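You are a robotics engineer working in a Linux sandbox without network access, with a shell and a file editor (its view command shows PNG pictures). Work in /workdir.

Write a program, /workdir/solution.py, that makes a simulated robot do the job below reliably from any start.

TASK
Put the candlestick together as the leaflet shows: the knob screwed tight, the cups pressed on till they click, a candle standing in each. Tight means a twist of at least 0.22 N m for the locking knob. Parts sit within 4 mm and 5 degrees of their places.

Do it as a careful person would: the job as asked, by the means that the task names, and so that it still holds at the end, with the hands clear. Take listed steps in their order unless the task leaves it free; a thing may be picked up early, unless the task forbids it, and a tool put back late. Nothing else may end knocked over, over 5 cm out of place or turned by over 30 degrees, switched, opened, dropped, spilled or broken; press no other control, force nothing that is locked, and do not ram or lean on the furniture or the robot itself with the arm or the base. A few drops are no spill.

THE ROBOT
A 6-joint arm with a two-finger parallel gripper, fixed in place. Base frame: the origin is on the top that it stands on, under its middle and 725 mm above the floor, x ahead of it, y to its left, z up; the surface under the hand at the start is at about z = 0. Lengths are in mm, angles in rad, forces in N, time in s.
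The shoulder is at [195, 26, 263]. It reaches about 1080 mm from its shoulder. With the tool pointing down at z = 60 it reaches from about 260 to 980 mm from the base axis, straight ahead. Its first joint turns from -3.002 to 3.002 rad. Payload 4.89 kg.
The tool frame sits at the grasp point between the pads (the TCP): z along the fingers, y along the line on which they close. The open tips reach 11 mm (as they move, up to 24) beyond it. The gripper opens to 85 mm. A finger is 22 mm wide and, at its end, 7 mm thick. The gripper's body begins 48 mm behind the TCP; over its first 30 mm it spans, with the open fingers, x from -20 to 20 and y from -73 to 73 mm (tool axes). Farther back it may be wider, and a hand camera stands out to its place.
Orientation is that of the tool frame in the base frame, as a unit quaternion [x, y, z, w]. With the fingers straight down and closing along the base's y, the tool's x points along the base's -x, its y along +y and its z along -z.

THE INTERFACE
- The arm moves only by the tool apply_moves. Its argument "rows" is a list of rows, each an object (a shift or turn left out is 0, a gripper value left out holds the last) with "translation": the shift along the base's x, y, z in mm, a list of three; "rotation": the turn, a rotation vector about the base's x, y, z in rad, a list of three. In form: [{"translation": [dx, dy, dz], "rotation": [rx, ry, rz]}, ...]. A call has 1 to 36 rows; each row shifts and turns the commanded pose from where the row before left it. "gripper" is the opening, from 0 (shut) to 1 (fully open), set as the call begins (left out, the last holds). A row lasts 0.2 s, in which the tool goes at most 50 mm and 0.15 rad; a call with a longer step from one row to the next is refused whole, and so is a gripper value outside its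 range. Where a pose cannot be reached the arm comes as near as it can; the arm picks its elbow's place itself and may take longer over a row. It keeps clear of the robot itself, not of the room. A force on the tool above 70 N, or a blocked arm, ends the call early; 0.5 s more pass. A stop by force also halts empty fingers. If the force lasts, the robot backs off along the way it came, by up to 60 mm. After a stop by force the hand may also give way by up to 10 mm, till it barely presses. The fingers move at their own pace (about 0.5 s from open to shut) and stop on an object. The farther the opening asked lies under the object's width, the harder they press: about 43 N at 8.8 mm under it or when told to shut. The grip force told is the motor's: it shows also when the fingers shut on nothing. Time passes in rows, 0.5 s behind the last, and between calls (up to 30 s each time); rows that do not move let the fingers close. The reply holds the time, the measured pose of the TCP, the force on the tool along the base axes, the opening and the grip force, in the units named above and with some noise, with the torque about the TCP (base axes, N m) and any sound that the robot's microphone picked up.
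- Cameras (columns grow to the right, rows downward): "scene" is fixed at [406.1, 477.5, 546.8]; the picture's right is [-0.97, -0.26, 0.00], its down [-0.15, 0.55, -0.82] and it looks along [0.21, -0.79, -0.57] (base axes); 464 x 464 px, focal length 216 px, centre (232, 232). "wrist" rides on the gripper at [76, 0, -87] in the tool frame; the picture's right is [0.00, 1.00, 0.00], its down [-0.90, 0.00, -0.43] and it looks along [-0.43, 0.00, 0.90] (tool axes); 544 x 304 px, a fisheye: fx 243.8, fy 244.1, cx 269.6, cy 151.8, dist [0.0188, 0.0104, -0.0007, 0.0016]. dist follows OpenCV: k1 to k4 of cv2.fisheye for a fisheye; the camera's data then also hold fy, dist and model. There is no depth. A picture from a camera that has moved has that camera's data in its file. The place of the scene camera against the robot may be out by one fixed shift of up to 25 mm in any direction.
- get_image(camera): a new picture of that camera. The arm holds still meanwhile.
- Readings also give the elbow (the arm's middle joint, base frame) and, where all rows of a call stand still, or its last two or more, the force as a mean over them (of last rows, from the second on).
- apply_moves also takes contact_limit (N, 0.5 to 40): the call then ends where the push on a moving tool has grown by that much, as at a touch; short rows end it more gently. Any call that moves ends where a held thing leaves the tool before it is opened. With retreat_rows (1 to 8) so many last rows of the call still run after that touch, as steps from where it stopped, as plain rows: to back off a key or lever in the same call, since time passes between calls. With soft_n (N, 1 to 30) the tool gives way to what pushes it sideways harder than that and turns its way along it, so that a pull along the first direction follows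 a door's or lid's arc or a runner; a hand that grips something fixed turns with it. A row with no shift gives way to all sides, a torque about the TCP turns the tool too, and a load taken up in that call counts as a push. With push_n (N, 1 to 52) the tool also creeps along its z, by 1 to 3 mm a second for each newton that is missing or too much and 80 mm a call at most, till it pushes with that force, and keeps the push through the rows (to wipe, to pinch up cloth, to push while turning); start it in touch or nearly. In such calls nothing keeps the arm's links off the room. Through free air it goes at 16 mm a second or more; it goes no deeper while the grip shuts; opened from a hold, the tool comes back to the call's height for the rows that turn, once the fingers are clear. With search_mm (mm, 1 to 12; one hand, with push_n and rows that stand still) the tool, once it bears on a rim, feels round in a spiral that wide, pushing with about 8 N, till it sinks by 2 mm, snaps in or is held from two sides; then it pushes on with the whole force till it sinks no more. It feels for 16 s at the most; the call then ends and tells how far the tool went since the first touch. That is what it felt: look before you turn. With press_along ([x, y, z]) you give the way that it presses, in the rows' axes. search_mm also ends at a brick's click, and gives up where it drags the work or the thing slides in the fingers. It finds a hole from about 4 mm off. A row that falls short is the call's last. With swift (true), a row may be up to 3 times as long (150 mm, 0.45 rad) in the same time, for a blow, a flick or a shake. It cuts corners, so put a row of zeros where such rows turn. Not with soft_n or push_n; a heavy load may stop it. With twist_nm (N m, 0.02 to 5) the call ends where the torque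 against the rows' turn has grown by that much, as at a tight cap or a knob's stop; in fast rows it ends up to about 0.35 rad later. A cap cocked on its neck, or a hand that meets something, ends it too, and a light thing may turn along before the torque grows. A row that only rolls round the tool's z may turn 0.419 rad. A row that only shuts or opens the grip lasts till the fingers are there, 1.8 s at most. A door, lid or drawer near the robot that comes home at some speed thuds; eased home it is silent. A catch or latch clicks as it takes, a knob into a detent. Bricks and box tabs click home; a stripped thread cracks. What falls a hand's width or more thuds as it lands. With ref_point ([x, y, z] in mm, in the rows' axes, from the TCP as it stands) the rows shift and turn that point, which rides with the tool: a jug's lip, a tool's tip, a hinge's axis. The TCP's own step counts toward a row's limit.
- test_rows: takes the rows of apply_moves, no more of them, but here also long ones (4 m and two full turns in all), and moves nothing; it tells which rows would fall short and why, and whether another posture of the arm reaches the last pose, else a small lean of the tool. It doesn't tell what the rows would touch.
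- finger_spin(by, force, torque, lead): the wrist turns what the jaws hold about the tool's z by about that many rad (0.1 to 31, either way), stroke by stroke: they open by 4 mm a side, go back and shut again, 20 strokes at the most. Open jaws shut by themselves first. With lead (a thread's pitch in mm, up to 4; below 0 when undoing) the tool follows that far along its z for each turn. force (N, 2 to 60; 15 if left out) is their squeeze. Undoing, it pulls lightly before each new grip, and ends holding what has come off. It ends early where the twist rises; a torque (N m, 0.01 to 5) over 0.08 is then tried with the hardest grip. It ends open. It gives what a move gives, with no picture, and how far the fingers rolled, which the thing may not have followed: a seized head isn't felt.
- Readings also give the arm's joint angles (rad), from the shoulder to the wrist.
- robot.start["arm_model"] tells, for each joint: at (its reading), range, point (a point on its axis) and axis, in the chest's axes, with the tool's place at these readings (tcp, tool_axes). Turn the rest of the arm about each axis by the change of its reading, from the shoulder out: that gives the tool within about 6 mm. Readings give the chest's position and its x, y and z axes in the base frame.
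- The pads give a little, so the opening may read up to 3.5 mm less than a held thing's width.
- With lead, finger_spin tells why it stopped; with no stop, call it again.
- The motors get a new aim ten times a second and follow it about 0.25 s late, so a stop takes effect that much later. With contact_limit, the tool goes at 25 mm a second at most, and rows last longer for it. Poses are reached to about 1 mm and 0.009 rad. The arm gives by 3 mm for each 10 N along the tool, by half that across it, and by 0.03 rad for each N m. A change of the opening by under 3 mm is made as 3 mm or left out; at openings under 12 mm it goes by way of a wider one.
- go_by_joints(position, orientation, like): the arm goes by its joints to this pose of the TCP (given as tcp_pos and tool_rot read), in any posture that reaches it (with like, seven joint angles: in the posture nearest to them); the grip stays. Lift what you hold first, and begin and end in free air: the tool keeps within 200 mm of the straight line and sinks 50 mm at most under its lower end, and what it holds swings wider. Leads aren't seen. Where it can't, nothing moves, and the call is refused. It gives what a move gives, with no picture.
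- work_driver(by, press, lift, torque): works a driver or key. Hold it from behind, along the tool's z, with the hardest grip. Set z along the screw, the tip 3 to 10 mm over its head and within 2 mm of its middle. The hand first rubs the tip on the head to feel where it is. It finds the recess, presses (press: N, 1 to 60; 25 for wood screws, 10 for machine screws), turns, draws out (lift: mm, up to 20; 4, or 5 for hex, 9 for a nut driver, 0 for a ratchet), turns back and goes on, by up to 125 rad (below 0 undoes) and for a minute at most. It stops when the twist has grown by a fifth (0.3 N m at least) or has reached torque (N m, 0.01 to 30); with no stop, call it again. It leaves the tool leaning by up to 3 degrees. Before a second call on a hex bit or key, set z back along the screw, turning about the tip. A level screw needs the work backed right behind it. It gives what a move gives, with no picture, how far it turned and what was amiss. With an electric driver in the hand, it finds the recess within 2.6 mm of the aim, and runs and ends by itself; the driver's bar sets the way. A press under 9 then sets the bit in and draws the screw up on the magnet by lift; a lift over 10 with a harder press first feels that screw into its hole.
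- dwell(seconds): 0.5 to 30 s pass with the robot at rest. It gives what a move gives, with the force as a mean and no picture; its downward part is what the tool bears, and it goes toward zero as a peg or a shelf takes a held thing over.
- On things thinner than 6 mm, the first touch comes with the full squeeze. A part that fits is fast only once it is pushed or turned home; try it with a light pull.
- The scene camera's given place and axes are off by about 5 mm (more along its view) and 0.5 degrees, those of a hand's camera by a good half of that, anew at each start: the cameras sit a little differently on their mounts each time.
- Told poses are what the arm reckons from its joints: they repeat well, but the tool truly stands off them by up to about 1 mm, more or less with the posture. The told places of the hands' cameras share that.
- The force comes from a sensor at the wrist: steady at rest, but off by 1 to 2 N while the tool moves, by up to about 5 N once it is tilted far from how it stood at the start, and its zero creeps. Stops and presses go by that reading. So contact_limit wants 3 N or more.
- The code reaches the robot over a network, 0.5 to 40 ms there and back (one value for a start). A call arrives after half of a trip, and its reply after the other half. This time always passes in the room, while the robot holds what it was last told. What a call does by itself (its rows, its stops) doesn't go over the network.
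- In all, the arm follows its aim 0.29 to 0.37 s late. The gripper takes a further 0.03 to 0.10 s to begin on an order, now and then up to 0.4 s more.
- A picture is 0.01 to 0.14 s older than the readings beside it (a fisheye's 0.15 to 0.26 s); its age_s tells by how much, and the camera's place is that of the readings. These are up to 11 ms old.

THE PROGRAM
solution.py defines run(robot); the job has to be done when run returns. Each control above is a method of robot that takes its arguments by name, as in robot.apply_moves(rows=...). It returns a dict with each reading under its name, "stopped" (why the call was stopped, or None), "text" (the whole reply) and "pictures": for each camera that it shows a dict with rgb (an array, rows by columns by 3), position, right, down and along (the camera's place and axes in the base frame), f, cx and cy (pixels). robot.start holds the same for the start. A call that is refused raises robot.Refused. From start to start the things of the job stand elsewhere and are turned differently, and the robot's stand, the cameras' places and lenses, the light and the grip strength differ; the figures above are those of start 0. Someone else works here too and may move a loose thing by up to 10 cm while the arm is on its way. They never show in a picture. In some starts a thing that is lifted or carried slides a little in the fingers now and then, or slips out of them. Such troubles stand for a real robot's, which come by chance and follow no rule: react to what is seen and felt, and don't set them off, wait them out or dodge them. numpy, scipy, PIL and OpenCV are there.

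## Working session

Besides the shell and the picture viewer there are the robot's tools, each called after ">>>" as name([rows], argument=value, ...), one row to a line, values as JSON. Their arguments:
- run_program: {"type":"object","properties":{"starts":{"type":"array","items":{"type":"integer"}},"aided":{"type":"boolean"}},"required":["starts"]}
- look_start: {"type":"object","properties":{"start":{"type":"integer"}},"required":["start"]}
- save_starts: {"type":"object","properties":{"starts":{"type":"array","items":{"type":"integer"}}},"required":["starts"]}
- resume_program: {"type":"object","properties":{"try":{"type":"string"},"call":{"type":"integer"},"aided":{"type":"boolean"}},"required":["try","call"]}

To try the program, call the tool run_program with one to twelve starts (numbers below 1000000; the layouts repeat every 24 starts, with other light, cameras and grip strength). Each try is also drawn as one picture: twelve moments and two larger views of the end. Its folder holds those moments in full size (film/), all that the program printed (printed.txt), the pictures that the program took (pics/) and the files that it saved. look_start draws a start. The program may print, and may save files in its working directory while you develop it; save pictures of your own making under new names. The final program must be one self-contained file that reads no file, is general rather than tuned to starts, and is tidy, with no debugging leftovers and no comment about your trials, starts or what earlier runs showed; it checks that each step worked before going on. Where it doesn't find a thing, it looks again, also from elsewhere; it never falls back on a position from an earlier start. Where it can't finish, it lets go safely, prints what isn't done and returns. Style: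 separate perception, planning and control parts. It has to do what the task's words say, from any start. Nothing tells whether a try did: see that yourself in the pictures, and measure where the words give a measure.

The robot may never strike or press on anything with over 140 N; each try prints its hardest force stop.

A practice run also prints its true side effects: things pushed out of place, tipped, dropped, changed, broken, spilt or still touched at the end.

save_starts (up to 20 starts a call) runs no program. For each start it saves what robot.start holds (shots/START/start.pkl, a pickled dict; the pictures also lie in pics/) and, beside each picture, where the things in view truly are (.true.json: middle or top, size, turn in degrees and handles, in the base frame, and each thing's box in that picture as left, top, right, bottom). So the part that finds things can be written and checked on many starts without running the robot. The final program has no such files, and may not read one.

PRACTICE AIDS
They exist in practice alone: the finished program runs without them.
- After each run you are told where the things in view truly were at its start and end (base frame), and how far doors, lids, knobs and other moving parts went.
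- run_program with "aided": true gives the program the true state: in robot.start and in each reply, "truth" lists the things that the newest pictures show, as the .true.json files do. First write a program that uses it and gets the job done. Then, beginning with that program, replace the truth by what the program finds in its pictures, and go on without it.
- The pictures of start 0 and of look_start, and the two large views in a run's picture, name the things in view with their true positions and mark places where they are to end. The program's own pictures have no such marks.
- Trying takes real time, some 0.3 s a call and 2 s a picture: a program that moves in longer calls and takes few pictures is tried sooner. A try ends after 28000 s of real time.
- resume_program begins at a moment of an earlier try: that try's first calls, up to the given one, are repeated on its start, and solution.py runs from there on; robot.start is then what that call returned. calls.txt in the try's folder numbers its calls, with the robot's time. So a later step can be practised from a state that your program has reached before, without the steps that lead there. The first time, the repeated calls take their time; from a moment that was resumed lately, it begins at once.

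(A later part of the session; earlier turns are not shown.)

```bash
cd /workdir && cat src/e_chart.py src/f_recognise.py src/g_kin.py
```

```text
# ======================================================================================
# Perception: the table from above
# ======================================================================================

class Chart:
    """Maps of each colour at chosen heights over the table, merged from several views."""

    CELL = 5.0
    X, Y = np.meshgrid(np.arange(-350.0, 1150, CELL), np.arange(-1150.0, 600, CELL))

    def __init__(self, views, covered=()):
        self.views, self.blocking = views, list(covered)
        self.masks = [view.field() for view in views]
        self.cover(covered)

    def cover(self, solids):
        """Leave known solids out of all that is looked for from now on."""
        self._layers = {}
        for view, mask in zip(self.views, self.masks):
            view.cover(mask, solids)

    def layer(self, colour, z):
        """How much the cells at this height have the colour; near views count most."""
        if (colour, z) not in self._layers:
            points = np.dstack([self.X, self.Y, np.full_like(self.X, z)])
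            total, weight = 0.0, 0.05
            for view, mask in zip(self.views, self.masks):
                pixels = view.project(points).astype(np.float32)
                sharpness = np.minimum(500 / np.linalg.norm(points - view.eye, axis=2), 1.3).astype(np.float32) ** 3
                seen = cv2.remap(mask, pixels, None, cv2.INTER_NEAREST) * sharpness
                total += seen * cv2.remap(view.colour(colour), pixels, None, cv2.INTER_LINEAR)
                weight += seen
            self._layers[colour, z] = (total / weight) ** 2
        return self._layers[colour, z]

    def bare_table(self):
        """The places (x, y) of the cells in broad stretches of bare table."""
        bare = cv2.morphologyEx((self.layer('table', 0) > 0.3).astype(np.uint8), cv2.MORPH_OPEN, np.ones((13, 13))) > 0
        return np.c_[self.X[bare], self.Y[bare]]

    def _match(self, shape, pose):
        """For each cell: how well the shape's colour fills the shape there and ends at its sides."""
        gap = max(1, round(0.07 * shape.reach / self.CELL))
        offsets = self.CELL * np.arange(-(shape.reach // self.CELL + 3 * gap + 1), shape.reach // self.CELL + 3 * gap + 2)
        x, y = np.meshgrid(offsets, offsets)
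        low, top = (f(carry(pose, shape.corners)[:, 2]) for f in (np.min, np.max))
        scores = []
        for z in 4 * np.round(np.arange(top - 5, low + min(8, (top - low) / 3), -max(12, (top - low) / 5)) / 4):
            inner = shape.distance(carry(inverse(pose), np.dstack([x, y, np.full_like(x, z)]))) < self.CELL / 3
            near, far = (cv2.dilate(inner.astype(np.uint8), cv2.getStructuringElement(cv2.MORPH_ELLIPSE, (k, k)))
                         for k in (2 * gap + 1, 6 * gap + 1))
            if inner.any():
                kernel = inner / inner.sum() - (far - near) / float((far - near).sum())
                scores.append((inner.sum() ** 0.5, cv2.filter2D(self.layer(shape.colour, z), -1, kernel.astype(np.float32))))
        return sum(weight * score for weight, score in scores) / sum(weight for weight, _ in scores)

    def spot(self, shape, tilt=0.0, height=0.0, least=0.2):
        """(score, pose) of the places where the shape seems to rest in this way, best first."""
        period = shape.period if tilt == 0 else 2 * np.pi
        yaws = np.arange(0, max(period, 1e-3), max(deg(5), 5 / shape.reach))
        best, which = np.full(self.X.shape, -1.0), np.zeros(self.X.shape)
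        for yaw in yaws:
            score = self._match(shape, resting(shape, (0, 0), yaw, tilt, height))
            which[score > best] = yaw
            best = np.maximum(best, score)
        peaks = zip(*np.nonzero((best == maximum_filter(best, 9)) & (best > least)))
        return sorted(((float(best[at]), resting(shape, (self.X[at], self.Y[at]), which[at], tilt, height))
                       for at in peaks), key=lambda found: -found[0])


def find_leaflet(chart):
    """The pose in which the leaflet's sheet covers the most paper and its margin the least, or None."""
    foot, top = np.array([-97.0, 0, 0]), np.array([53.0, 0, 262])
    steps = np.r_[-0.07, -0.02, 0.02, np.linspace(0.07, 0.93, 6), 0.98, 1.02, 1.07]
    across, up = (a.reshape(-1, 1) for a in np.meshgrid(steps, steps))
    points = foot + up * (top - foot) + (across - 0.5) * 420 * EY
    points[up[:, 0] < 0] = points[up[:, 0] < 0] * [1, 1, 0] - 10 * EX
    inner = ((np.abs(across - 0.5) < 0.5) & (np.abs(up - 0.5) < 0.5))[:, 0]
    papers = [cv2.morphologyEx(view.colour('paper'), cv2.MORPH_CLOSE, np.ones((5, 5))) for view in chart.views]

    def scores(places):
        cosine, sine = np.cos(places[:, 2:]), np.sin(places[:, 2:])
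        world = np.dstack([places[:, :1] + cosine * points[:, 0] - sine * points[:, 1],
                           places[:, 1:2] + sine * points[:, 0] + cosine * points[:, 1], 0 * sine + points[:, 2]])
        fronts = unit(np.c_[-cosine, -sine, np.full_like(sine, (top - foot)[0] / top[2])])
        total = 0.0
        for view, mask, paper in zip(chart.views, chart.masks, papers):
            values = sample(np.dstack([(paper - 0.3) * mask, paper * mask]), view.project(world))
            squarely = np.maximum((fronts * unit(view.eye - world.mean(1))).sum(1), 0)
            total += squarely * values[:, inner, 0].mean(1) - 0.5 * values[:, ~inner, 1].mean(1)
        return total

    def best_near(heading):
        cells = random.choice(odds.size, 1500, p=odds / odds.sum())
        places = np.c_[chart.X.ravel()[cells], chart.Y.ravel()[cells], random.normal(heading, 0.3, len(cells))]
        for spread in (60, 40, 25, 15, 8, 4):
            best = places[np.argsort(-scores(places))[:spread]]
            places = np.vstack([best, np.repeat(best, 900 // spread, axis=0)])
            places[spread:] += random.normal(0, spread, (len(places) - spread, 3)) * [1, 1, 0.004]
        return places[scores(places).argmax()]

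    random = np.random.default_rng(0)
    odds = chart.layer('paper', 128).ravel().astype(float) + 1e-9
    finalists = np.array([best_near(k * np.pi / 4) for k in range(8)])
    x, y, yaw = finalists[scores(finalists).argmax()]
    note('leaflet scores', scores(finalists), np.degrees(wrap(finalists[:, 2])).round())  #DEV
    return upright(x, y, 0, yaw) if scores(finalists).max() > 0.1 else None


# ======================================================================================
# Perception: telling where the parts are
# ======================================================================================

SURE = 0.55       # the quality of a fit that can be trusted
LIKELY = 0.35     # ... and of one that is better than no measurement


def nearest_views(views, point, solids, count=3):
    seeing = [view for view in views if view.sees(point[None], solids)[0]]
    return sorted(seeing, key=lambda view: norm(view.eye - point))[:count]


def overlap(first, second):
    """The share of the first solid that lies within the second."""
    points = carry(inverse(second[1]) @ first[1], first[0].filling(6))
    return float(np.mean(second[0].distance(points) < 1))


def levelled(shape, pose):
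    """The same pose of a round shape, turned about its axis so that its x lies level."""
    if shape.period:
        return pose
    axis = pose[:3, 2]
    across = unit(np.cross(axis, UP)) if 0.05 < tilt_of(pose) < 3.09 else unit(EX - axis * axis[0])
    return frame(np.c_[across, np.cross(axis, across), axis], pose[:3, 3])


def either_way_up(shape, fit, fit_from, margin):
    """This fit or, if it is better by a margin, the fit of a candle turned end for end."""
    if shape is not CANDLE:
        return fit
    other = fit_from(turned(fit.pose, np.pi * fit.pose[:3, 0], carry(fit.pose, shape.middle)))
    return other if other.quality > fit.quality + margin else fit


def colour_evidence(shape, view, others):
    """For each pixel: from -0.5 to 0.5 as it has the shape's colour; 0 where that tells nothing."""
    seen = view.field()
    view.cover(seen, [solid for solid in others if solid[0].colour == shape.colour])
    return seen * (ramp(view.colour(shape.colour), 0.1, 0.6) - 0.5)


def colour_heap(shape, near, views, others):
    """The middle of the space round a point that has the shape's colour in the views, or None."""
    steps = np.arange(-130, 131, 4.0)
    grid = np.stack(np.meshgrid(near[0] + steps, near[1] + steps, np.arange(3, near[2] + 70, 4.0)), axis=-1)
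    votes = np.array([sample(colour_evidence(shape, view, others), view.project(grid)) for view in views])
    filled = (votes.sum(0) > 0.7) & (votes.min(0) > -0.3)
    density = gaussian_filter(filled.astype(float), shape.reach / 10) * (1 - np.linalg.norm(grid - near, axis=-1) / 400)
    heap = filled & (np.linalg.norm(grid - grid.reshape(-1, 3)[density.argmax()], axis=-1) < 1.3 * shape.reach)
    return grid[heap].mean(0) if heap.sum() > 20 else None


def rank_silhouettes(shape, stances, shifts, views, others):
    """The stances, each moved by the shift at which it covers most of its colour and least else; best first."""
    points = shape.filling(round(shape.reach / 18, 1))
    points = points[points[:, 2] > shape.bare]
    evidence = [cv2.copyMakeBorder(colour_evidence(shape, view, others), *[200] * 4, 0) for view in views]
    ranked = []
    for stance in stances:
        scores, middle = -1e6 * (shape.underside(stance) + shifts[:, 2] < -8), carry(stance, shape.middle)
        for view, image in zip(views, evidence):
            pixels = np.clip(view.project(carry(stance, points)) + 200.5, 50, np.array(image.shape[::-1]) - 50).astype(int)
            low, high = pixels.min(0), pixels.max(0) + 1
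            mask = np.zeros((high - low)[::-1], np.float32)
            mask[pixels[:, 1] - low[1], pixels[:, 0] - low[0]] = 1
            mask = cv2.morphologyEx(mask, cv2.MORPH_CLOSE, np.ones((3, 3)))
            table = cv2.matchTemplate(image[low[1] - 48:high[1] + 48, low[0] - 48:high[0] + 48], mask, cv2.TM_CCORR)
            scores += sample(table, view.project(middle + shifts) - view.project(middle) + 48)
        ranked.append((scores.max(), shifted(stance, shifts[scores.argmax()])))
    return [pose for _, pose in sorted(ranked, key=lambda pair: -pair[0])]


def fit_resting(kind, pose, views, others, windows=(10, 6, 4, 2.5)):
    """Fit a part that rests about as given; an upright one may be on the table or in its holder."""
    shape, standing = kind.shape, tilt_of(pose) < 0.3
    doubt = [6, 6, 0.3, 0, 0, 0.1 if shape.period or not standing else 0.0]
    rises = [height - shape.underside(pose) for height in {0.0, kind.raised}]
    rises = rises if standing and shape.underside(pose) < 20 else [0.0]
    fits = [(best_fit(shape, [shifted(pose, rise * UP)], views, doubt, others, windows), rise) for rise in rises]
    return max(fits, key=lambda pair: pair[0].quality + 0.1 * (abs(pair[1]) < 3))[0]


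def fit_anyhow(kind, pose, views, others):
    """Fit a part that lies in any way near this pose, from views of several sides."""
    shape, middle = kind.shape, carry(pose, kind.shape.middle)

    def ranked(stances, sideways, upward):
        return rank_silhouettes(shape, stances, np.array(list(product(sideways, sideways, upward)), float), views, others)

    def polished(guesses):
        return best_fit(shape, guesses, views, [4, 4, 3, 0.15, 0.15, 0.15], others, (6, 4, 2.5))

    tilts = (0.0, *kind.rests) if shape.period else deg(np.arange(0, 181, 15))
    height = shape.underside(pose) - 8 if shape.underside(pose) > 45 else 0.0
    stances = [resting(shape, middle, yaw, tilt, height) for tilt in tilts
               for yaw in np.linspace(0, 2 * np.pi, 36 if shape.period else int(24 * np.sin(tilt)) + 1, False)]
    fit = polished([pose] + ranked(stances, range(-20, 21, 2), range(0, 31, 3))[:8])
    heap = colour_heap(shape, middle, views, others) if fit.quality < SURE + 0.1 else None
    if heap is not None:
        rotations = Rotation.random(2000 if shape.period else 250, 0).as_matrix()
        stances = [frame(rotation, heap - rotation @ shape.middle) for rotation in rotations]
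        stances = [turned(stance, deg(vector), carry(stance, shape.middle))
                   for stance in ranked(stances, range(-24, 25, 4), range(-24, 25, 4))[:12]
                   for vector in product((-9, 0, 9), repeat=3)]
        fit = best_of([fit, polished(ranked(stances, range(-8, 9, 2), range(-8, 9, 2))[:16])])
    return either_way_up(shape, fit, lambda guess: polished([guess]), 0.0)


def spot_parts(chart, kind, count, ruled_out, fallen):
    """The likeliest places of up to so many parts of a kind; with fallen, lying ones are looked for too."""
    shape, found = kind.shape, []
    stances = [(0.0, kind.raised * (kind is not CUPS))] + [(tilt, 0.0) for tilt in kind.rests if fallen and shape.reach > 40]
    for tilt, height in stances:
        spots = [(score, pose, carry(pose, shape.middle)) for score, pose in chart.spot(shape, tilt, height)]
        spots = [spot for spot in spots if norm((spot[2] - SHOULDER)[:2]) < 1100 and not ruled_out(spot[2])]
        for score, pose, middle in spots[:count + 3]:
            views = nearest_views(chart.views, middle, chart.blocking)
            if views:
                guesses = [pose, turned(pose, np.pi * UP, middle)] if shape.period or tilt else [pose]
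                fit = best_of(fit_resting(kind, guess, views, chart.blocking, (5, 3, 2)) for guess in guesses)
                found.append((score * (fit.quality + 0.1), Part(kind, levelled(shape, fit.pose), fit.quality > SURE)))
    parts = []
    for merit, part in sorted(found, key=lambda pair: (not pair[1].sure, -pair[0])):
        if merit > 0.08 and all(overlap(part.solid, other.solid) < 0.04 for other in parts):
            parts.append(part)
    note('spot', kind.name, [(round(m, 2), p.middle.round().tolist(), p.sure) for m, p in sorted(found, key=lambda pair: -pair[0])][:count + 2])  #DEV
    return parts[:count]


def spot_near(chart, shape, points, reach, least):
    """The best pose of a fixture that stands within reach of one of the points, or None."""
    for _, pose in chart.spot(shape, least=least):
        if any(norm((pose[:3, 3] - point)[:2]) < reach for point in points):
            return pose
    return None


def fit_held(shape, held, view):
    """Fit a held part, which may have slid or swung between the pads; its pose is in the tool's frame."""
    pads = 6.0 * UP
    options = dict(axes=view.tool[:3, :3], pivot=carry(inverse(held), pads))

    def fit_among(swings, slides_across, slides_out, looseness=0.04):
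        guesses = [view.tool @ shifted(turned(held, deg(swing) * EY, pads), x * EX + z * UP)
                   for swing, x, z in product(swings, slides_across, slides_out)]
        return best_fit(shape, guesses, [view], [1.5, 0.4, 1.5, 0.004, looseness, 0.004], windows=(7, 4, 2.5, 1.5), **options)

    fit = fit_among((0, -7, 7), (0,), (0,))
    if fit.quality < 0.85:
        wider = fit_among(range(-45, 46, 9), (0, -5, 5), (0, 6, 12, 18))
        fit = wider if wider.quality > fit.quality + 0.04 else fit
    if not shape.period or angle_between(fit.pose[:3, 2], (view.tool @ held)[:3, 2]) < deg(3.2):
        across, _, out = carry(inverse(view.tool) @ fit.pose, options['pivot']) - pads
        steady = fit_among((0,), {0, round(across)}, {0, round(out)}, 0.004)      # a swing takes clear evidence
        fit = steady if steady.quality > fit.quality - 0.15 else fit
    return Fit(inverse(view.tool) @ fit.pose, fit.quality)


def fit_in_place(shape, pose, views, others):
    """Fit the foot or a mounted part, which should be very near this pose."""
    doubt = [2, 2, 0.1, 0, 0, 0.03] if shape is FOOT else [2, 2, 0.5, 0.015, 0.015, 0.03 * bool(shape.period)]

    def fit_from(guess):
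        return best_of(best_fit(shape, [guess], views, doubt, others, windows) for windows in ((4, 2.5), (10, 6, 4, 2.5)))

    return either_way_up(shape, fit_from(pose), fit_from, 0.05)


def fit_foot(views, guess, mounted):
    """Fit the foot near a guess, in whichever way it is turned; the mounted solids, in its frame, tell which."""
    plate = fit_shape(FOOT.plate, guess, views, [10, 10, 0.1, 0, 0, 0], [(post(40, FOOT_TOP), guess)], (14, 8, 5, 3))

    def agreement(yaw):
        foot = turned(plate.pose, deg(yaw) * UP)
        return sum(sample(view.colour(shape.colour), view.project(carry(foot @ pose, shape.filling(6)))).mean()
                   for view, (shape, pose) in product(views, mounted)) - abs(yaw) / 200

    yaws = [max(range(-180, 180, 2), key=agreement)] if mounted else range(-45, 45, 9)
    guesses = [turned(plate.pose, deg(yaw) * UP) for yaw in yaws]
    others = [(shape, guesses[0] @ pose) for shape, pose in mounted]
    return best_fit(FOOT, guesses, views, [2, 2, 0.1, 0, 0, 0.02 if mounted else 0.1], others, (6, 4, 3))


def sits_at(shape, pose, seat):
    """Whether a part is down in a seat and straight; the seat's place is less certain than its height."""
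    askew = norm(turn_vector(pose[:3, :3] @ seat[:3, :3].T)) if shape.period else tilt_of(pose)
    offset = carry(pose, shape.middle) - carry(seat, shape.middle)
    return norm(offset[:2]) < 8 and abs(offset[2]) < 4 and askew < deg(5)


# ======================================================================================
# Planning: the arm's reach and its ways through the air
# ======================================================================================

SHOULDER = np.array([60.0, 0.0, 263.0])
UPPER_ARM, FOREARM, WRIST_LINK, TOOL_LENGTH = 425.0, 392.0, 100.0, 242.0
WRIST_SIDE, WRIST_WIDTH = 134.0, 127.0      # tool and forearm lie in two planes beside the first axis
ROLL_LIMIT = 3.0
ELBOW_FACES, ELBOW_RADIUS = (209.0, -50.0), 58.0      # how far to the left of the first axis the elbow ends
SWING_LIMIT = -1.86         # beyond this the forearm meets the robot's mast
TOOL_DOWN = np.diag([-1.0, 1.0, -1.0])


class Posture:
    """How the arm stands for each of the given tool poses."""

    def __init__(self, poses):
        axis = poses[..., :3, 2]
        self.wrist = poses[..., :3, 3] - TOOL_LENGTH * axis
        self.swing = self.swing_for(self.wrist)
        ahead = np.stack([np.cos(self.swing), np.sin(self.swing), 0 * self.swing], axis=-1)
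        left = np.cross(UP, ahead)
        link = unit(np.cross(axis, left))
        self.pitch = np.arctan2(-link[..., 2], (link * ahead).sum(-1))
        self.bank = np.arcsin(np.clip((axis * left).sum(-1), -1, 1))
        self.roll = np.arctan2((poses[..., :3, 1] * link).sum(-1), -(poses[..., :3, 0] * link).sum(-1))
        middle = self.wrist - WRIST_LINK * link
        self.housings = np.stack([self.wrist, middle, middle - WRIST_WIDTH * left], axis=-2)
        forward, rise = ((middle - SHOULDER) * ahead).sum(-1), middle[..., 2] - SHOULDER[2]
        self.span = np.hypot(forward, rise)
        cosine = (UPPER_ARM ** 2 + self.span ** 2 - FOREARM ** 2) / (2 * UPPER_ARM * self.span)
        self.rearing = -UPPER_ARM * np.cos(np.arctan2(rise, forward) + np.arccos(np.clip(cosine, -1, 1)))
        hindmost = SHOULDER - np.maximum(self.rearing + ELBOW_RADIUS, 0)[..., None] * ahead
        self.elbow = np.array([hindmost + side * left for side in ELBOW_FACES])
        self.radius = np.linalg.norm((self.wrist - SHOULDER)[..., :2], axis=-1)

    @staticmethod
    def swing_for(wrist):
        offset = wrist - SHOULDER
        radius = np.maximum(np.hypot(offset[..., 0], offset[..., 1]), WRIST_SIDE)
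        return np.arctan2(offset[..., 1], offset[..., 0]) - np.arcsin(WRIST_SIDE / radius)


def reachable(world, poses, spare=0.0):
    """Which tool poses the arm can take with its elbow over the table, and with some mm to spare."""
    posture = Posture(np.asarray(poses))
    return ((posture.span < UPPER_ARM + FOREARM - 6) & (posture.span > 135) & (posture.radius > WRIST_SIDE + 40)
            & (np.abs(posture.roll) < ROLL_LIMIT) & (np.abs(posture.bank) < 1.15)
            & (posture.swing > SWING_LIMIT + spare / 150) & (world.beyond.distance(posture.elbow).min(0) > spare))


def glide(start, goal, bulge, step=48.0):
    """Tool poses, a row apart, on a line that bends round the robot, by a bulge more than it must."""
    ends = Posture(np.array([start, goal]))
    share = np.linspace(0, 1, 200)[:, None]
    wrist = (1 - share) * ends.wrist[0] + share * ends.wrist[1]
    outward = (wrist - SHOULDER) * [1, 1, 0]
    lack = np.minimum((1 - share) * ends.radius[0] + share * ends.radius[1], 430) - np.linalg.norm(outward, axis=1, keepdims=True)
    wrist += unit(outward) * (np.maximum(lack, 0) + bulge * np.sin(np.pi * share))
    angles = np.c_[ends.pitch, ends.bank, -ends.roll]
    rotations = (Rotation.from_rotvec(Posture.swing_for(wrist)[:, None] * UP)
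                 * Rotation.from_euler('YXZ', (1 - share) * angles[0] + share * angles[1]))
    axes = rotations.as_matrix() @ TOOL_DOWN
    places = wrist + TOOL_LENGTH * axes[:, :, 2]
    effort = np.r_[0, np.cumsum(np.maximum(np.linalg.norm(np.diff(places, axis=0), axis=1) / step,
                                           (rotations[1:] * rotations[:-1].inv()).magnitude() / 0.14))]
    marks = np.linspace(0, effort[-1], int(effort[-1] * 1.06) + 2)[1:-1]
    return [frame(axes[k], places[k]) for k in np.searchsorted(effort, marks)] + [goal]
```

```bash
cd /workdir && cat src/h_plan.py
```

```text
# ======================================================================================
# Planning: room for the hand, routes, viewpoints, grips and placings
# ======================================================================================

STANDOFF = 70.0       # how far behind a grip the hand stops to look
SHOVE = 60.0          # how far a part that cannot be gripped is shoved ...
RUN_UP = 16.0         # ... and from how far behind it the fingers start
HEADROOM = 105.0      # nothing that stands loose on the table is higher
EASE = 6.0            # how far the arm keeps from its limits where it has the choice


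def part_balls(shape, pose):
    points = carry(pose, shape.filling(7))
    return np.c_[points, np.full(len(points), 3.5)]


def clearance(poses, balls, solids, floor=0.0):
    """For each tool pose: the least gap, up to 40, from the balls and the wrist to the solids and a floor."""
    poses = np.asarray(poses).reshape(-1, 4, 4)
    centres = np.einsum('nij,bj->nbi', poses[:, :3, :3], balls[:, :3]) + poses[:, None, :3, 3]
    centres = np.concatenate([centres, Posture(poses).housings], axis=1)
    radii = np.broadcast_to(np.r_[balls[:, 3], [68.0] * 3], centres.shape[:2])
    gaps = np.minimum(centres[..., 2] - radii - floor, 40.0)
    for shape, pose in solids:
        near = np.linalg.norm(centres - carry(pose, shape.middle), axis=-1) < shape.reach + radii + 40
        gaps[near] = np.minimum(gaps[near], shape.distance(carry(inverse(pose), centres[near])) - radii[near])
    return gaps.min(axis=1)


def backed(poses, back, lift=0.0):
    """Tool poses drawn back along their own axis and lifted."""
    poses = np.array(poses)
    poses[..., :3, 3] += lift * UP - back * poses[..., :3, 2]
    return poses


def working_room(poses, width, lift, solids):
    """For each pose: the least gap as the open hand comes or goes along its axis, and as the shut one rises."""
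    stations = ([(width + SPARE, back, 0) for back in np.linspace(0, STANDOFF, 6)]
                + [(width, 0, share * lift) for share in (0, 0.5, 1)])
    gaps = np.full(len(poses), np.inf)
    for opening, back, rise in stations:
        free = gaps > 0
        gaps[free] = np.minimum(gaps[free], clearance(backed(poses[free], back, rise), hand_balls(round(opening)), solids))
    return gaps


def line(*corners, step=12.0):
    """Closely spaced poses on the straight lines through the given ones."""
    poses = [corners[0]]
    for start, goal in zip(corners, corners[1:]):
        shift, vector = goal[:3, 3] - start[:3, 3], turn_vector(goal[:3, :3] @ start[:3, :3].T)
        count = int(max(norm(shift), 150 * norm(vector)) / step) + 1
        poses += [shifted(turned(start, vector * k / count), shift * k / count) for k in range(1, count + 1)]
    return poses


def within_reach(world, pose):
    """The pose, moved towards the middle of the arm's range as far as need be; the wrist stays as it is."""
    posture = Posture(pose)
    outward = unit((pose[:3, 3] - SHOULDER) * [1, 1, 0])
    inward = outward * np.sign(500 - norm((pose[:3, 3] - SHOULDER)[:2]))
    steps = sorted(product(range(0, 400, 10), range(0, 300, 20)), key=norm)
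    shifts = np.array(steps) @ [inward, np.cross(UP, outward)]
    swings = Posture.swing_for(posture.wrist + shifts) - posture.swing
    options = np.array([shifted(turned(pose, swing * UP, posture.wrist), shift) for swing, shift in zip(swings, shifts)])
    return options[reachable(world, options, EASE).argmax()]


def climb(world, pose, lift):
    """Poses that rise from this one by so much, straight up for as long as the arm can."""
    if lift <= 0:
        return [pose]
    straight = np.array([shifted(pose, rise * UP) for rise in np.r_[np.arange(0, lift, 10), lift]])
    possible = reachable(world, straight)
    if possible.all():
        return [pose, straight[-1]]
    return [pose, straight[max(possible.argmin() - 1, 0)], within_reach(world, straight[-1])]


def plan_route(world, start, goal, balls):
    """Tool poses that lead to the goal: up, across above everything, and down; None if there is no way."""
    def room(poses, floor=0.0):
        return clearance(poses, balls, world.obstacles(), floor).min()

    def way_up(pose, height):
        back = -pose[:3, 2]
        for dodge in [0 * back, 50 * back, 110 * back] + [30 * level(k * np.pi / 3) for k in range(6)]:
            drawn = shifted(pose, dodge)
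            lowest = (carry(drawn, balls[:, :3])[:, 2] - balls[:, 3]).min()
            poses = [pose] * int(dodge.any()) + climb(world, drawn, height - lowest)
            if (not dodge.any() or reachable(world, drawn)) and room(line(*poses)) > least:
                return poses
        return None

    at_ends = room([start, goal]) - 0.5
    least = min(2.0, at_ends)
    direct = line(start, goal)
    if len(direct) < 7 and reachable(world, direct[1:]).all() and room(direct) > least:
        return [goal]
    options = []
    for height in (135, 170, 210, 250, 300, 360):
        up, down = way_up(start, height), way_up(goal, height)
        glides = (glide(up[-1], down[-1], bulge) for bulge in (0, 40, 90) if up and down)
        across = next((poses for poses in glides if reachable(world, poses).all()), None)
        if across:
            options.append((room(up[-1:] + across, HEADROOM), up[1:] + across + down[-2::-1] * (len(down) > 1)))
            if options[-1][0] > 25:
                break
    gap, route = max(options, key=lambda option: option[0], default=(-np.inf, None))
    return route if gap > min(8.0, at_ends) else None


def viewpoint(target, heading, lean, distance):
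    """The tool pose that has the target in the middle of the picture."""
    camera = frame(pointing_down(heading, lean)) @ CAMERA_MOUNT
    return frame(pointing_down(heading, lean), target - distance * camera[:3, 2] - camera[:3, 3])


def plan_viewpoints(world, target, heading, lean, distance, balls, floor):
    """Free viewpoints with a clear sight of the target, those nearest to the wished one first."""
    solids = world.obstacles()
    changes = sorted(product(np.arange(-3, 3.1, 0.4) + 0.2, (0, -0.25, 0.25, -0.5, 0.5), (0, 40, 90, 160)),
                     key=lambda change: abs(change[0]) + 2.5 * abs(change[1]) + change[2] / 100)
    poses = np.array([viewpoint(target, heading + a, lean + b, distance + c) for a, b, c in changes])
    poses = poses[reachable(world, poses, EASE)]
    poses = poses[(clearance(poses, balls, solids) > 26) & (clearance(poses, balls, [], floor) > 10)]
    blocking = [(shape, pose) for shape, pose in solids if shape.distance(carry(inverse(pose), target[None]))[0] > 12]
    eyes = (poses @ CAMERA_MOUNT)[:, None, :3, 3]
    rays = eyes + np.linspace(0, 0.92, 30)[:, None] * (target - eyes)
    blocked = np.any([shape.distance(carry(inverse(pose), rays)).min(axis=1) < 2 for shape, pose in blocking], axis=0)
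    return list(poses[np.argsort(blocked, kind='stable')])


def strain(poses, here):
    """A cost for nearing the arm's limits, and for rolling the wrist far from where it is."""
    posture = Posture(poses)
    return (2 * np.abs(posture.roll - Posture(here).roll) + 12 * ramp(np.abs(posture.roll), 2.6, ROLL_LIMIT)
            + 12 * ramp(posture.span, 770, 811) + 12 * ramp(posture.radius, 260, 175)
            + 12 * ramp(posture.rearing, 40, 190) + 12 * ramp(posture.swing, SWING_LIMIT + 0.1, SWING_LIMIT))


def crowding(gaps):
    return np.where(gaps < 0.8, np.inf, 25 * ramp(gaps, 2.2, 0.8) + 10 * ramp(gaps, 12, 0))


@dataclass
class Placing:
    cost: float
    tool: np.ndarray      # the tool as it lets go
    hover: float          # from how far above it comes down
    index: int = None     # the seat, or None on the table

    @property
    def way(self):
        return [backed(self.tool, 0, self.hover), self.tool, backed(self.tool, STANDOFF)]


def rank_placings(world, targets, extra, held, width, hover, here, indices):
    """Placings that bring the held part to the target poses, best first."""
    poses = np.array(targets) @ inverse(held)
    stations = [poses, backed(poses, 0, hover), backed(poses, STANDOFF)]
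    usable = np.flatnonzero(reachable(world, stations).all(0) & (poses[:, 2, 2] < -0.3))
    poses = poses[usable]
    gaps = working_room(poses, width, hover, world.obstacles())
    costs = np.asarray(extra)[usable] + crowding(gaps) + strain(poses, here)
    return [Placing(costs[k], poses[k], hover, indices[usable[k]]) for k in np.argsort(costs) if np.isfinite(costs[k])]


def plan_mounts(world, kind, held, width, here, taken=None):
    """Ways to bring a part, held at this pose in the tool's frame, to a free seat."""
    if kind is not world.due() or angle_between(held[:3, 2], -UP) > kind.most_lean:
        return []
    spins = [0.0] if kind.shape.period else np.arange(0, 6.28, deg(15))
    indices, targets = zip(*[(index, world.seat(kind, index) @ upright(0, 0, 0, spin))
                             for index in world.free_seats(kind) for spin in spins])
    tools = np.array(targets) @ inverse(held)
    extra = np.zeros(len(targets))
    for part in world.loose:      # a seat over a part that is still to be fetched is better filled late
        if part.kind is kind and part is not taken and not kind.shape.period:
            extra += 40 * ramp(np.linalg.norm((np.array(targets)[:, :3, 3] - part.middle)[:, :2], axis=1), 130, 50)
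    if kind is CUPS:      # the camera should see the arm from its side
        askew = [wrap(bearing(-tool[:3, 0]) - bearing(world.seat(kind, k)[:3, 0])) for k, tool in zip(indices, tools)]
        extra += 14 * np.abs(np.abs(askew) - deg(60))
    if kind is KNOBS:     # the wrist should have room for a first turn
        extra += 30 * ramp(Posture(tools).roll, -0.5, 0.5)
    return rank_placings(world, targets, extra, held, width, kind.hover, here, indices)


def free_places(world, count=6):
    """Places among the things on the table where it is bare and in easy reach."""
    chart = world.chart
    bare = cv2.blur(chart.layer('table', 0), (15, 15))[::6, ::6]
    places = np.stack([chart.X[::6, ::6], chart.Y[::6, ::6], np.full(bare.shape, 8.0)], axis=-1)[bare > 0.3]
    tools = np.array([frame(pointing_down(yaw), place + 60 * UP) for place, yaw in zip(places, Posture.swing_for(places))])
    tools = tools.reshape(-1, 4, 4)
    handy = (reachable(world, tools, EASE) & (Posture(tools).swing > SWING_LIMIT + 0.15)
             & (clearance(tools, hand_balls(50), world.surroundings()) > 15))
    gaps = np.min([shape.distance(carry(inverse(pose), places)) for shape, pose in world.solids()], axis=0)
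    from_foot, from_shoulder = (np.linalg.norm((places - point)[:, :2], axis=1) for point in (world.foot[:3, 3], SHOULDER))
    merits = (np.minimum(gaps, 130) + 100 * bare[bare > 0.3] - 2 * np.maximum(220 - from_foot, 0)
              - np.maximum(230 - world.beyond.distance(places), 0)
              - 0.5 * np.maximum(from_foot - 300, 0) - 0.5 * np.maximum(np.abs(from_shoulder - 540) - 100, 0))
    chosen = []
    for k in np.argsort(-merits):
        if len(chosen) < count and handy[k] and gaps[k] > 60 and all(norm(places[k] - other) > 70 for other in chosen):
            chosen.append(places[k])
    return chosen


def plan_put_downs(world, kind, held, width, here, places, former_tilt):
    """Ways to put a held part on the table: standing, lying with its top to the robot, or just as it hangs."""
    jaws, targets, extra = bearing(held[1, :3]), [], []
    for (rank, place), tilt, yaw in product(enumerate(places), (0.0, *kind.rests), np.arange(0, 6.28, deg(30))):
        lying = 50 + 20 * abs(tilt) + 150 * (abs(tilt) > former_tilt - deg(20)) if tilt else 0.0
        for spin in (-jaws, np.pi - jaws) if tilt and not kind.shape.period else (0.0,):
            targets.append(resting(kind.shape, place, yaw, tilt, spin=spin))
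            extra.append(3 * rank + lying + 10 * targets[-1][:2, 2] @ unit((place - SHOULDER)[:2]))
    for place, yaw in product(places, np.arange(0, 6.28, deg(60))):
        hanging = frame(pointing_down(yaw), place) @ held
        targets.append(shifted(hanging, -kind.shape.underside(hanging) * UP))
        extra.append(400.0)
    return rank_placings(world, targets, extra, held, width, 50.0, here, [None] * len(targets)) if targets else []


@dataclass
class Pick:
    cost: float
    grip: Grip
    tool: np.ndarray      # the tool as it grips
    lift: float           # how far the part has to rise before it is free

    @property
    def way(self):
        return [backed(self.tool, STANDOFF), self.tool, backed(self.tool, 0, self.lift), backed(self.tool, 40, self.lift)]


def plan_picks(world, part, here, ignored=()):
    """Ways to grip a loose part from which it can be mounted, or else put down better; best first."""
    kind, solids = part.kind, world.obstacles(part, *ignored)
    underside = kind.shape.underside(part.pose)
    lift = max(32.0, kind.entry + 6) if underside > 45 else 32.0 if underside > 3 else 8.0
    picks = []
    for width in {grip.width for grip in kind.grips}:
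        choice = [grip for grip in kind.grips if grip.width == width]
        poses = part.pose @ np.array([grip.pose for grip in choice])
        usable = np.flatnonzero(reachable(world, [poses, backed(poses, STANDOFF), backed(poses, 40, lift)]).all(0)
                                & (poses[:, 2, 2] < -0.45) & (np.abs(poses[:, 2, 1]) < 0.5))
        poses = poses[usable]
        gaps = np.minimum(working_room(poses, width, lift, solids),
                          clearance(backed(poses, 40, lift), hand_balls(round(width)), solids))
        costs = crowding(gaps) + strain(poses, here) + 40 * np.abs(poses[:, 2, 1])
        picks += [Pick(cost + choice[k].cost, choice[k], pose, lift)
                  for k, pose, cost in zip(usable, poses, costs) if np.isfinite(cost)]
    places, onward, best = None, {}, np.inf
    for pick in sorted(picks, key=lambda pick: pick.cost):
        grip = pick.grip
        if grip.family not in onward and pick.cost < best + 30:
            held = inverse(grip.pose)
            placings, detour = plan_mounts(world, kind, held, grip.width, pick.tool, part), 0.0
            if not placings:
                places = places or free_places(world)
                placings = plan_put_downs(world, kind, held, grip.width, pick.tool, places, tilt_of(part.pose))
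                detour = 60.0
            onward[grip.family] = detour + placings[0].cost if placings else np.inf
        pick.cost += onward.get(grip.family, np.inf)
        best = min(best, pick.cost)
    return sorted((pick for pick in picks if np.isfinite(pick.cost)), key=lambda pick: pick.cost)


def promising_first(world, kind, held, placings):
    """The placings on the table, led by one after which the part can be gripped to advantage."""
    tried = []
    for placing in placings:
        part = Part(kind, placing.tool @ held)
        if len(tried) < 14 and not any(alike(part.pose, pose, 30) for pose in tried):
            tried.append(part.pose)
            picks = plan_picks(world, part, placing.tool)
            if picks and picks[0].cost < (60 if tilt_of(part.pose) < 0.1 else 200):
                return [placing] + placings
    return placings


def shoving_ways(world, part, ahead):
    """Ways (above, behind, through, up) for the shut fingers to shove a part along, and the room on each."""
    body, balls, solids = carry(part.pose, part.kind.shape.filling(4)), hand_balls(0), world.obstacles(part)
    hands = np.array([frame(pointing_down(deg(heading), lean))
                      for heading, lean in product(range(0, 360, 30), (0, 0.3, -0.3, 0.6, -0.6, 0.9, -0.9))])
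    hands = backed(hands, tip_reach(0))
    hands[:, 2, 3] -= [(carry(pose, balls[:, :3])[:, 2] - balls[:, 3]).min() for pose in hands]
    body = body[np.abs((body - part.middle) @ np.cross(UP, ahead)) < 14]
    ways = [np.zeros((0, 4, 4, 4))]
    for height in np.arange(part.kind.shape.underside(part.pose) + 4, body[:, 2].max(initial=0) - 2, 12)[:3]:
        rear = ((body[body[:, 2] > height] - part.middle) @ ahead).min() - 10
        behind, through = backed(hands, 0, height), backed(hands, 0, height)
        behind[:, :2, 3] += (part.middle + (rear - RUN_UP) * ahead)[:2]
        through[:, :2, 3] += (part.middle + (rear + SHOVE) * ahead)[:2]
        ways.append(np.stack([backed(behind, STANDOFF), behind, through, backed(through, STANDOFF)], axis=1))
    ways = np.concatenate(ways)
    ways = ways[reachable(world, ways).all(axis=1)]
    room = np.full(len(ways), np.inf)
    for leg, share in product(range(3), np.linspace(0, 1, 5)):
        poses = (1 - share) * ways[room > 0, leg] + share * ways[room > 0, leg + 1]
        room[room > 0] = np.minimum(room[room > 0], clearance(poses, balls, solids + [part.solid] * (leg == 0)))
    return ways, room


def plan_shoves(world, part, here):
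    """Ways to shove a part out into the open, best first."""
    solids, places = world.obstacles(part), free_places(world)
    body, found, costs = carry(part.pose, part.kind.shape.filling(4)), [], []
    for ahead in map(level, deg(np.arange(0, 360, 20))):
        gaps = [min(shape.distance(carry(inverse(pose), body + distance * ahead)).min() for shape, pose in solids)
                for distance in np.linspace(0, SHOVE, 6)]
        if min(gaps) < min(gaps[0], 0) - 1.5 or not places:
            continue
        ways, room = shoving_ways(world, part, ahead)
        if room.max(initial=0) < 1:
            continue
        moved = Part(part.kind, shifted(part.pose, SHOVE * ahead))
        before, after = (min(norm(p.middle - place) for place in places) for p in (part, moved))
        gain = before - after + 150 * bool(plan_picks(world, moved, here, [part]))
        if gain > 0:
            behind = ways[:, 1]
            found += list(ways)
            costs += list(crowding(room) + strain(behind, here) + 20 * behind[:, 2, 2] + behind[:, 2, 3] - 0.6 * gain)
    return [list(found[k]) for k in np.argsort(costs) if np.isfinite(costs[k])]


def aligned(tool, held, target, round_part):
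    """The tool pose nearest to this one that puts the held part at the target."""
    if not round_part:
        return target @ inverse(held)
    part = tool @ held
    part = turned(part, unit(np.cross(part[:3, 2], target[:3, 2])) * angle_between(part[:3, 2], target[:3, 2]))
    return frame(part[:3, :3], target[:3, 3]) @ inverse(held)
```

```bash
cd /workdir && cat src/j_scout.py; cat dev/t42.py dev/harness.py dev/drop.py
```

```text
# ======================================================================================
# Control: looking for things
# ======================================================================================

def facing(point):
    """The camera's heading over a point when the wrist is not rolled."""
    return float(Posture.swing_for(point))


def towards(point, nearest, farthest):
    """The place on the table under a point, brought within these distances of the shoulder."""
    offset = (point - SHOULDER) * [1, 1, 0]
    return SHOULDER * [1, 1, 0] + unit(offset) * np.clip(norm(offset), nearest, farthest)


class Scout:
    """Takes the camera to where things can be seen, and keeps the world up to date."""

    def __init__(self, hand, world):
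        self.hand, self.world = hand, world
        self.misses = []        # (kind, place) where a close look showed no such part
        self.twists = deque([0.0, 0.8, -0.5])       # after a miss, the next close look is from other sides

    def view(self, target, heading, lean, distance, floor=HEADROOM):
        """A picture of the target from the wished viewpoint or the nearest free one."""
        hand = self.hand
        opening = None if hand.held else LOOKING_OPENING
        poses = plan_viewpoints(self.world, target, heading, lean, distance, hand.balls(opening), floor)
        hand.travel([[pose] for pose in poses], opening)
        view = hand.look()
        if hand.held:
            view.own_parts.append((hand.held.kind.shape, view.tool @ hand.held.pose))
        return view

    def overview(self, place, heading):
        """A picture of the table round a place, from high up."""
        target = towards(place, 330, 850)
        return self.view(target, heading + np.pi * (abs(wrap(heading - facing(target))) > 2.2), -0.3, 420)

    def views_over(self, place):
        """Two pictures of a place on the table, from above all that may stand there."""
        return [self.view(place, facing(place) + side, -0.3, 450, self.world.top()) for side in (0.8, -0.8)]

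    def views_round(self, target, distance, twist=0.0, floor=HEADROOM):
        """Three pictures of the target, from different sides."""
        sides = [(-1.6, -0.3), (0.0, 0.35), (1.6, 0.0)][::1 if Posture(self.hand.pose).roll > 0 else -1]
        return [self.view(target, facing(target) + side + twist, lean, distance, floor) for side, lean in sides]

    def lookouts(self):
        """Places all round the work, to look at when something is missing."""
        home = bearing((self.hand.pose if self.world.foot is None else self.world.foot)[:3, 3] - SHOULDER)
        return [SHOULDER + radius * level(home + swing)
                for swing in (0, 0.6, -0.6, 1.2, -1.2) for radius in (380, 700) if abs(home + swing) < 2.1]

    def take_off(self):
        """Rise over all that may stand on the table and swing to the front; gives a place on the table there."""
        pose = self.hand.pose
        swing = float(Posture(pose).swing)
        angle, lift = np.clip(swing, -1.45, -0.3) - swing, max(330 - pose[2, 3], 0)
        poses = [shifted(turned(pose, share * angle * UP, SHOULDER), min(3 * share, 1) * lift * UP)
                 for share in np.linspace(0, 1, 7)[1:]]
        self.hand.move(*[within_reach(self.world, pose) for pose in poses], opening=LOOKING_OPENING)
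        return towards(self.hand.pose[:3, 3], 400, 430)

    def first_look(self, place, side):
        """A picture from high over a place, for when nothing is known of the table yet."""
        rotation = pointing_down(facing(place) + side, -0.15)
        poses = [frame(rotation, place + height * UP) for height in (400, 330, 470)]
        self.hand.travel([[within_reach(self.world, pose)] for pose in poses])
        return self.hand.look()

    def place_leaflet(self, views):
        """Find the leaflet, and with it the wall behind it; False if these views do not show it."""
        pose = find_leaflet(Chart(views, STAND))
        note('leaflet', pose is not None and (pose[:2, 3], np.degrees(bearing(pose[:3, 0]))))  #DEV
        if pose is not None:
            self.world.fixtures.update({LEAFLET: pose, WALL: pose})
        return pose is not None

    def survey(self):
        """Find the leaflet and the foot, calibrate the camera on the foot, and find the parts."""
        hand, world, given = self.hand, self.world, self.hand.robot.start
        scene = View(given['pictures']['scene'], Optics())
        first = [scene, View(given['pictures']['wrist'], hand.optics, given['grip_width'])]
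        start = self.take_off()
        views = [self.first_look(start, side) for side in (0.75, -0.75)]
        hand.optics.learn_cast(views, towards(start, 0, 300))
        scene.optics.learn_cast([scene], towards(start, 0, 300))
        if not self.place_leaflet(first + views):
            views += [self.first_look(start, side) for side in (-2.2, 2.2)]
            self.place_leaflet(first + views)
        world.widen_table(Chart(first + views, world.surroundings()).bare_table())
        views += self.find_foot(first + views, self.calibrate)
        chart = Chart(views, world.surroundings() + world.candlestick())
        racks = [carry(pose, kind.shape.middle) for kind in (CANDLES, ARMS)
                 for _, pose in chart.spot(kind.shape, height=kind.raised, least=0.1)[:1]]
        heading = bearing(racks[0] - racks[-1]) + np.pi / 2 if racks else facing(start)
        places = racks[:1] + [world.foot[:3, 3]] + racks[1:]
        views += [self.overview(place + 80 * unit((start - place) * [1, 1, 0]), heading) for place in places]
        self.place_leaflet(first + views)
        self.take_stock(views)

    def calibrate(self, guess):
        views = self.views_round(guess[:3, 3] + 90 * UP, 170)
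        fit = calibrate_on_foot(views, guess)
        if fit.quality <= SURE:
            self.hand.optics.error = np.eye(4)
        return fit, views

    def find_foot(self, views, measure):
        """Spot the foot in these views or in new ones, and measure it from close by; gives the close views."""
        world, tried = self.world, []
        for looks, lookout in enumerate(self.lookouts()):
            least = max(0.22 - 0.04 * looks, 0.1)
            spots = [pose for _, pose in Chart(views, world.surroundings()).spot(FOOT.plate, least=least)
                     if 200 < norm((pose[:3, 3] - SHOULDER)[:2]) < 850
                     and sum(norm(pose[:3, 3] - place) < 15 for place in tried) < 2]
            if not spots:
                views = views + [self.overview(lookout, facing(lookout) + 0.8)]
                continue
            tried.append(spots[0][:3, 3])
            fit, close = measure(spots[0])
            note('foot', tried[-1], fit.quality, fit.pose[:3, 3], self.hand.optics.error[:3, 3])  #DEV
            if fit.quality > SURE:
                world.move_foot(fit.pose)
                return close
            views = self.views_over(tried[-1])      # it may have been moved since the older pictures
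        raise Setback('the foot was not found')

    def find_foot_again(self):
        """Find the foot after it has been moved."""
        world, former, top = self.world, self.world.foot, self.world.top()

        def measure(guess):
            guess = frame(former[:3, :3], guess[:3, 3])
            views = self.views_round(guess[:3, 3] + 90 * UP, top + 120, floor=top)
            return fit_foot(views, guess, [(kind.shape, pose) for (kind, _), pose in world.mounted.items()]), views

        self.find_foot(self.views_over(former[:3, 3]), measure)

    def take_stock(self, views, fallen=None):
        """Find the loose parts anew; those of one kind may have fallen over."""
        world = self.world
        world.chart = chart = Chart(views, world.surroundings() + world.candlestick())
        world.widen_table(chart.bare_table())
        world.loose = []
        for kind in (ARMS, CANDLES, KNOBS, CUPS):
            def ruled_out(place):
                misses = sum(other is kind and norm((place - missed)[:2]) < 25 for other, missed in self.misses)
                return misses > 1 or world.beyond.distance(place) < 10

            count = len(world.free_seats(kind))
            parts = spot_parts(chart, kind, count, ruled_out, kind is fallen) if count else []
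            world.loose += sorted(parts, key=lambda part: norm(part.middle - world.foot[:3, 3]))
            if kind.holder:
                self.place_holder(kind, parts)
            if kind is CANDLES:
                chart.cover([part.solid for part in parts if part.sure])
        mug = spot_near(chart, MUG, [world.foot[:3, 3]], 900, 0.2)
        if mug is not None:
            world.fixtures[MUG] = mug

    def place_holder(self, kind, parts):
        """Find the rack near its standing parts; once it is known, only parts that stand in it tell of it."""
        world = self.world
        telling = [part.middle for part in parts if tilt_of(part.pose) < 0.3
                   and (kind.holder not in world.holders or part.sure and kind.shape.underside(part.pose) > 8)]
        pose = spot_near(world.chart, kind.holder, telling, 500 if kind is CUPS else 100, 0.3) if telling else None
        if pose is not None:
            world.holders[kind.holder] = pose

    def search(self, kind, near=None):
        """Look over the table again for parts of a kind, first round a given place; True if one is found."""
        if near is not None and self.search_seats(kind, near, 60):
            return True
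        world, places = self.world, [] if near is None else [near]
        for place in [part.middle for part in world.loose] + [world.foot[:3, 3]]:
            if all(norm((place - other)[:2]) > 190 for other in places):
                places.append(place)
        views = [self.overview(places[0], facing(places[0]) - 0.9)]
        views += [self.overview(place, facing(place) + 0.9) for place in places]
        further = self.lookouts()
        while True:
            self.take_stock(views, kind)
            if any([part.sure and tilt_of(part.pose) < 0.3 or self.examine(part) for part in world.loose_parts(kind)]):
                return True
            if not further:
                self.misses = []
                return self.search_seats(kind, world.foot[:3, 3], np.inf)
            views += [self.overview(place, facing(place) + side) for place, side in zip(further, (0.7, -0.7))]
            further = further[2:]

    def search_seats(self, kind, near, reach):
        """Look whether a part has come to rest on a free seat near a place."""
        for index in self.world.free_seats(kind):
            part = Part(kind, self.world.seat(kind, index), sure=False)
            if norm((part.middle - near)[:2]) < reach:
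                self.world.loose.insert(0, part)
                if self.examine(part):
                    return True
        return False

    def examine(self, part):
        """Look at a loose part from three sides to learn how it lies; False, and forget it, if it is not there."""
        world, kind = self.world, part.kind
        views = self.views_round(part.middle, 230, self.twists[0])
        for shape, pose in world.holders.items():
            if shape.distance(carry(inverse(pose), part.middle[None]))[0] < 60:
                fit = best_fit(shape, [pose], views, [6, 6, 0.1, 0, 0, 0.06], [other.solid for other in world.loose])
                note('holder', fit.quality, fit.pose[:3, 3] - pose[:3, 3])  #DEV
                world.holders[shape] = fit.pose if fit.quality > 0.3 else pose
        fit = fit_anyhow(kind, part.pose, views, world.solids(part))
        note('examined', kind.name, fit.quality, carry(fit.pose, kind.shape.middle), np.degrees(tilt_of(fit.pose)))  #DEV
        twin = any(overlap((kind.shape, fit.pose), solid) > 0.5 for solid in world.solids(part) if solid[0] is kind.shape)
        if fit.quality < SURE or twin:
            self.misses.append((kind, part.middle))
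            self.twists.rotate(-1)
            world.forget(part)
            return False
        standing = tilt_of(fit.pose) < deg(4) and kind.shape.underside(fit.pose) < 20
        pose = straightened(fit.pose, carry(fit.pose, kind.shape.middle)) if standing else fit.pose
        part.pose, part.sure = levelled(kind.shape, shifted(pose, max(-kind.shape.underside(pose), 0) * UP)), True
        world.forget(*[other for other in world.loose if not other.sure and overlap(other.solid, part.solid) > 0.05])
        if part not in world.loose:
            world.loose.insert(0, part)
        return True

    def confirm(self, kind, index, views):
        """Check that a mounted part sits at its seat; if not, it counts as loose again."""
        world = self.world
        seat = world.placed(kind, index)[1]
        fit = fit_in_place(kind.shape, seat, views, world.candlestick((kind, index)))
        note('confirm', kind.name, index, fit.quality, (inverse(seat) @ fit.pose)[:3, 3], np.degrees(tilt_of(fit.pose)))  #DEV
        if fit.quality > SURE and sits_at(kind.shape, fit.pose, seat):
            return True
        self.find_foot_again()
        seat = world.placed(kind, index)[1]
        part, was = Part(kind, seat, sure=False), world.mounted.pop((kind, index))
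        world.loose.insert(0, part)
        if self.examine(part) and sits_at(kind.shape, part.pose, seat):
            world.forget(part)
            world.mounted[kind, index] = was
        return (kind, index) in world.mounted


from lib import *
V,D,foot=calibrated('036_start340')
g=[g for g in CANDLES.grips if g.family==(0,20,0,None,19.8)][0]
held=inverse(g.pose); ims=[]
for k in (271,285,288,302,305,308,314,332):
    v=V[k]; f=fit_held(CANDLE,held,v)
    print(k,round(f.quality,2),d6(held,f.pose), f.pose[:3,3], v.tool[:3,3])
    ims.append(draw(v,[(CANDLE,v.tool@f.pose)],h=130,size=440,c=np.array([270,170])))
    held=f.pose if k!=271 else held
cv2.imwrite('/workdir/view/a.png',np.vstack([np.hstack(ims[i:i+4]) for i in (0,4)]))
import pickle as _pk
np.set_printoptions(precision=2,suppress=True,linewidth=200)
class Spy:
    """dev only: logs calls and saves pictures"""
    def __init__(s,robot,verbose=True):
        s.r=robot; s.start=robot.start; s.Refused=robot.Refused; s.n=0; s.last=robot.start; s.truth=robot.start.get('truth'); s.verbose=verbose
        s.log=open('log.txt','w')
        _pk.dump(dict(robot.start),open('start.pkl','wb'))
    def __getattr__(s,name):
        def f(**kw):
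            s.n+=1
            r=getattr(s.r,name)(**kw)
            if r.get('truth') is not None: s.truth=r['truth']
            if name=='get_image':
                _pk.dump(dict(r['pictures'][kw['camera']],width=s.last['grip_width'],tcp=s.last['tcp_pos'],rot=s.last['tool_rot'],truth=r.get('truth')),open(f'v{s.n:03d}.pkl','wb'))
                s.log.write(f'[{s.n}] picture {kw["camera"]}\n')
            elif name=='test_rows': s.log.write(f'[{s.n}] test {r["text"]}\n')
            else:
                s.last=r
                skip=('time','tcp_pos','tool_rot','force:','torque','grip_','joint','elbow','chest')
                extra=' | '.join(l for l in r['text'].split('\n') if not l.startswith(skip))
                o={k:v for k,v in kw.items() if k!='rows'}
                s.log.write(f"[{s.n}] t={r['time']} {name} {len(kw.get('rows',[]))} {o} p={r['tcp_pos']} R={r['tool_rot']} q={r['joint angles'][:2]} F={r['force']} M={r['torque']} w={r['grip_width']} g={r['grip_force']} stopped={r['stopped']} {extra}\n")
            s.log.flush()
            return r
        return f
    def say(s,*a):
        s.log.write('   # '+' '.join(str(x) for x in a)+'\n'); s.log.flush()
    def things(s,name): return [t for t in s.truth if name in t['name']]
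_SPY=[]
def spy(robot):
    _SPY.append(Spy(robot)); return _SPY[-1]
def _fmt(x):
    if isinstance(x,(float,np.floating)): return f'{x:.2f}'
    if isinstance(x,np.ndarray): return '['+' '.join(f'{v:.1f}' for v in x.ravel())+']'
    if isinstance(x,(tuple,list)): return '('+' '.join(_fmt(v) for v in x)+')'
    return str(x)
def note(*a):
    if _SPY: _SPY[-1].say(*[_fmt(x) for x in a])

# dev only: lets parts fall now and then
PATIENCE=60
_rng=None
_move=Hand.move
def _dropping(self,*goals,**kw):
    global _rng
    if _rng is None: _rng=np.random.default_rng(int(abs(self.robot.start['tcp_pos'][0]*10+self.robot.start['pictures']['scene']['position'][0]*10)))
    h=self.held
    if h and kw.get('settle')==2 and goals and not getattr(h,'diced',0):
        h.diced=1
        if _rng.random()<DROP.get(h.kind.name,0):
            rows=rows_through([self.pose,*goals]); k=int(_rng.integers(0,6))
            if k: self.run(rows[:k])
            self.robot.apply_moves(rows=[STILL]*3,gripper=(self.width+15)/85)
            note('DROPPED',h.kind.name,self.pose[:3,3])
            self.run([STILL]*3,max(self.held_width-12,0))
    return _move(self,*goals,**kw)
Hand.move=_dropping
_ex=Scout.examine
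def _examine(self,part):
    r=_ex(self,part); T=self.hand.robot.truth
    if T:
        T=sorted([t for t in T if t['name'].endswith(part.kind.name)],key=lambda t:norm(np.array(t['centre'])-part.middle))[:1]
        note('truth',[(np.array(t['centre']),t['tilt']) for t in T])
    return r
Scout.examine=_examine
DROP={'arm':0.3,'knob':0.5,'cup':0.3,'candle':0.3}
```

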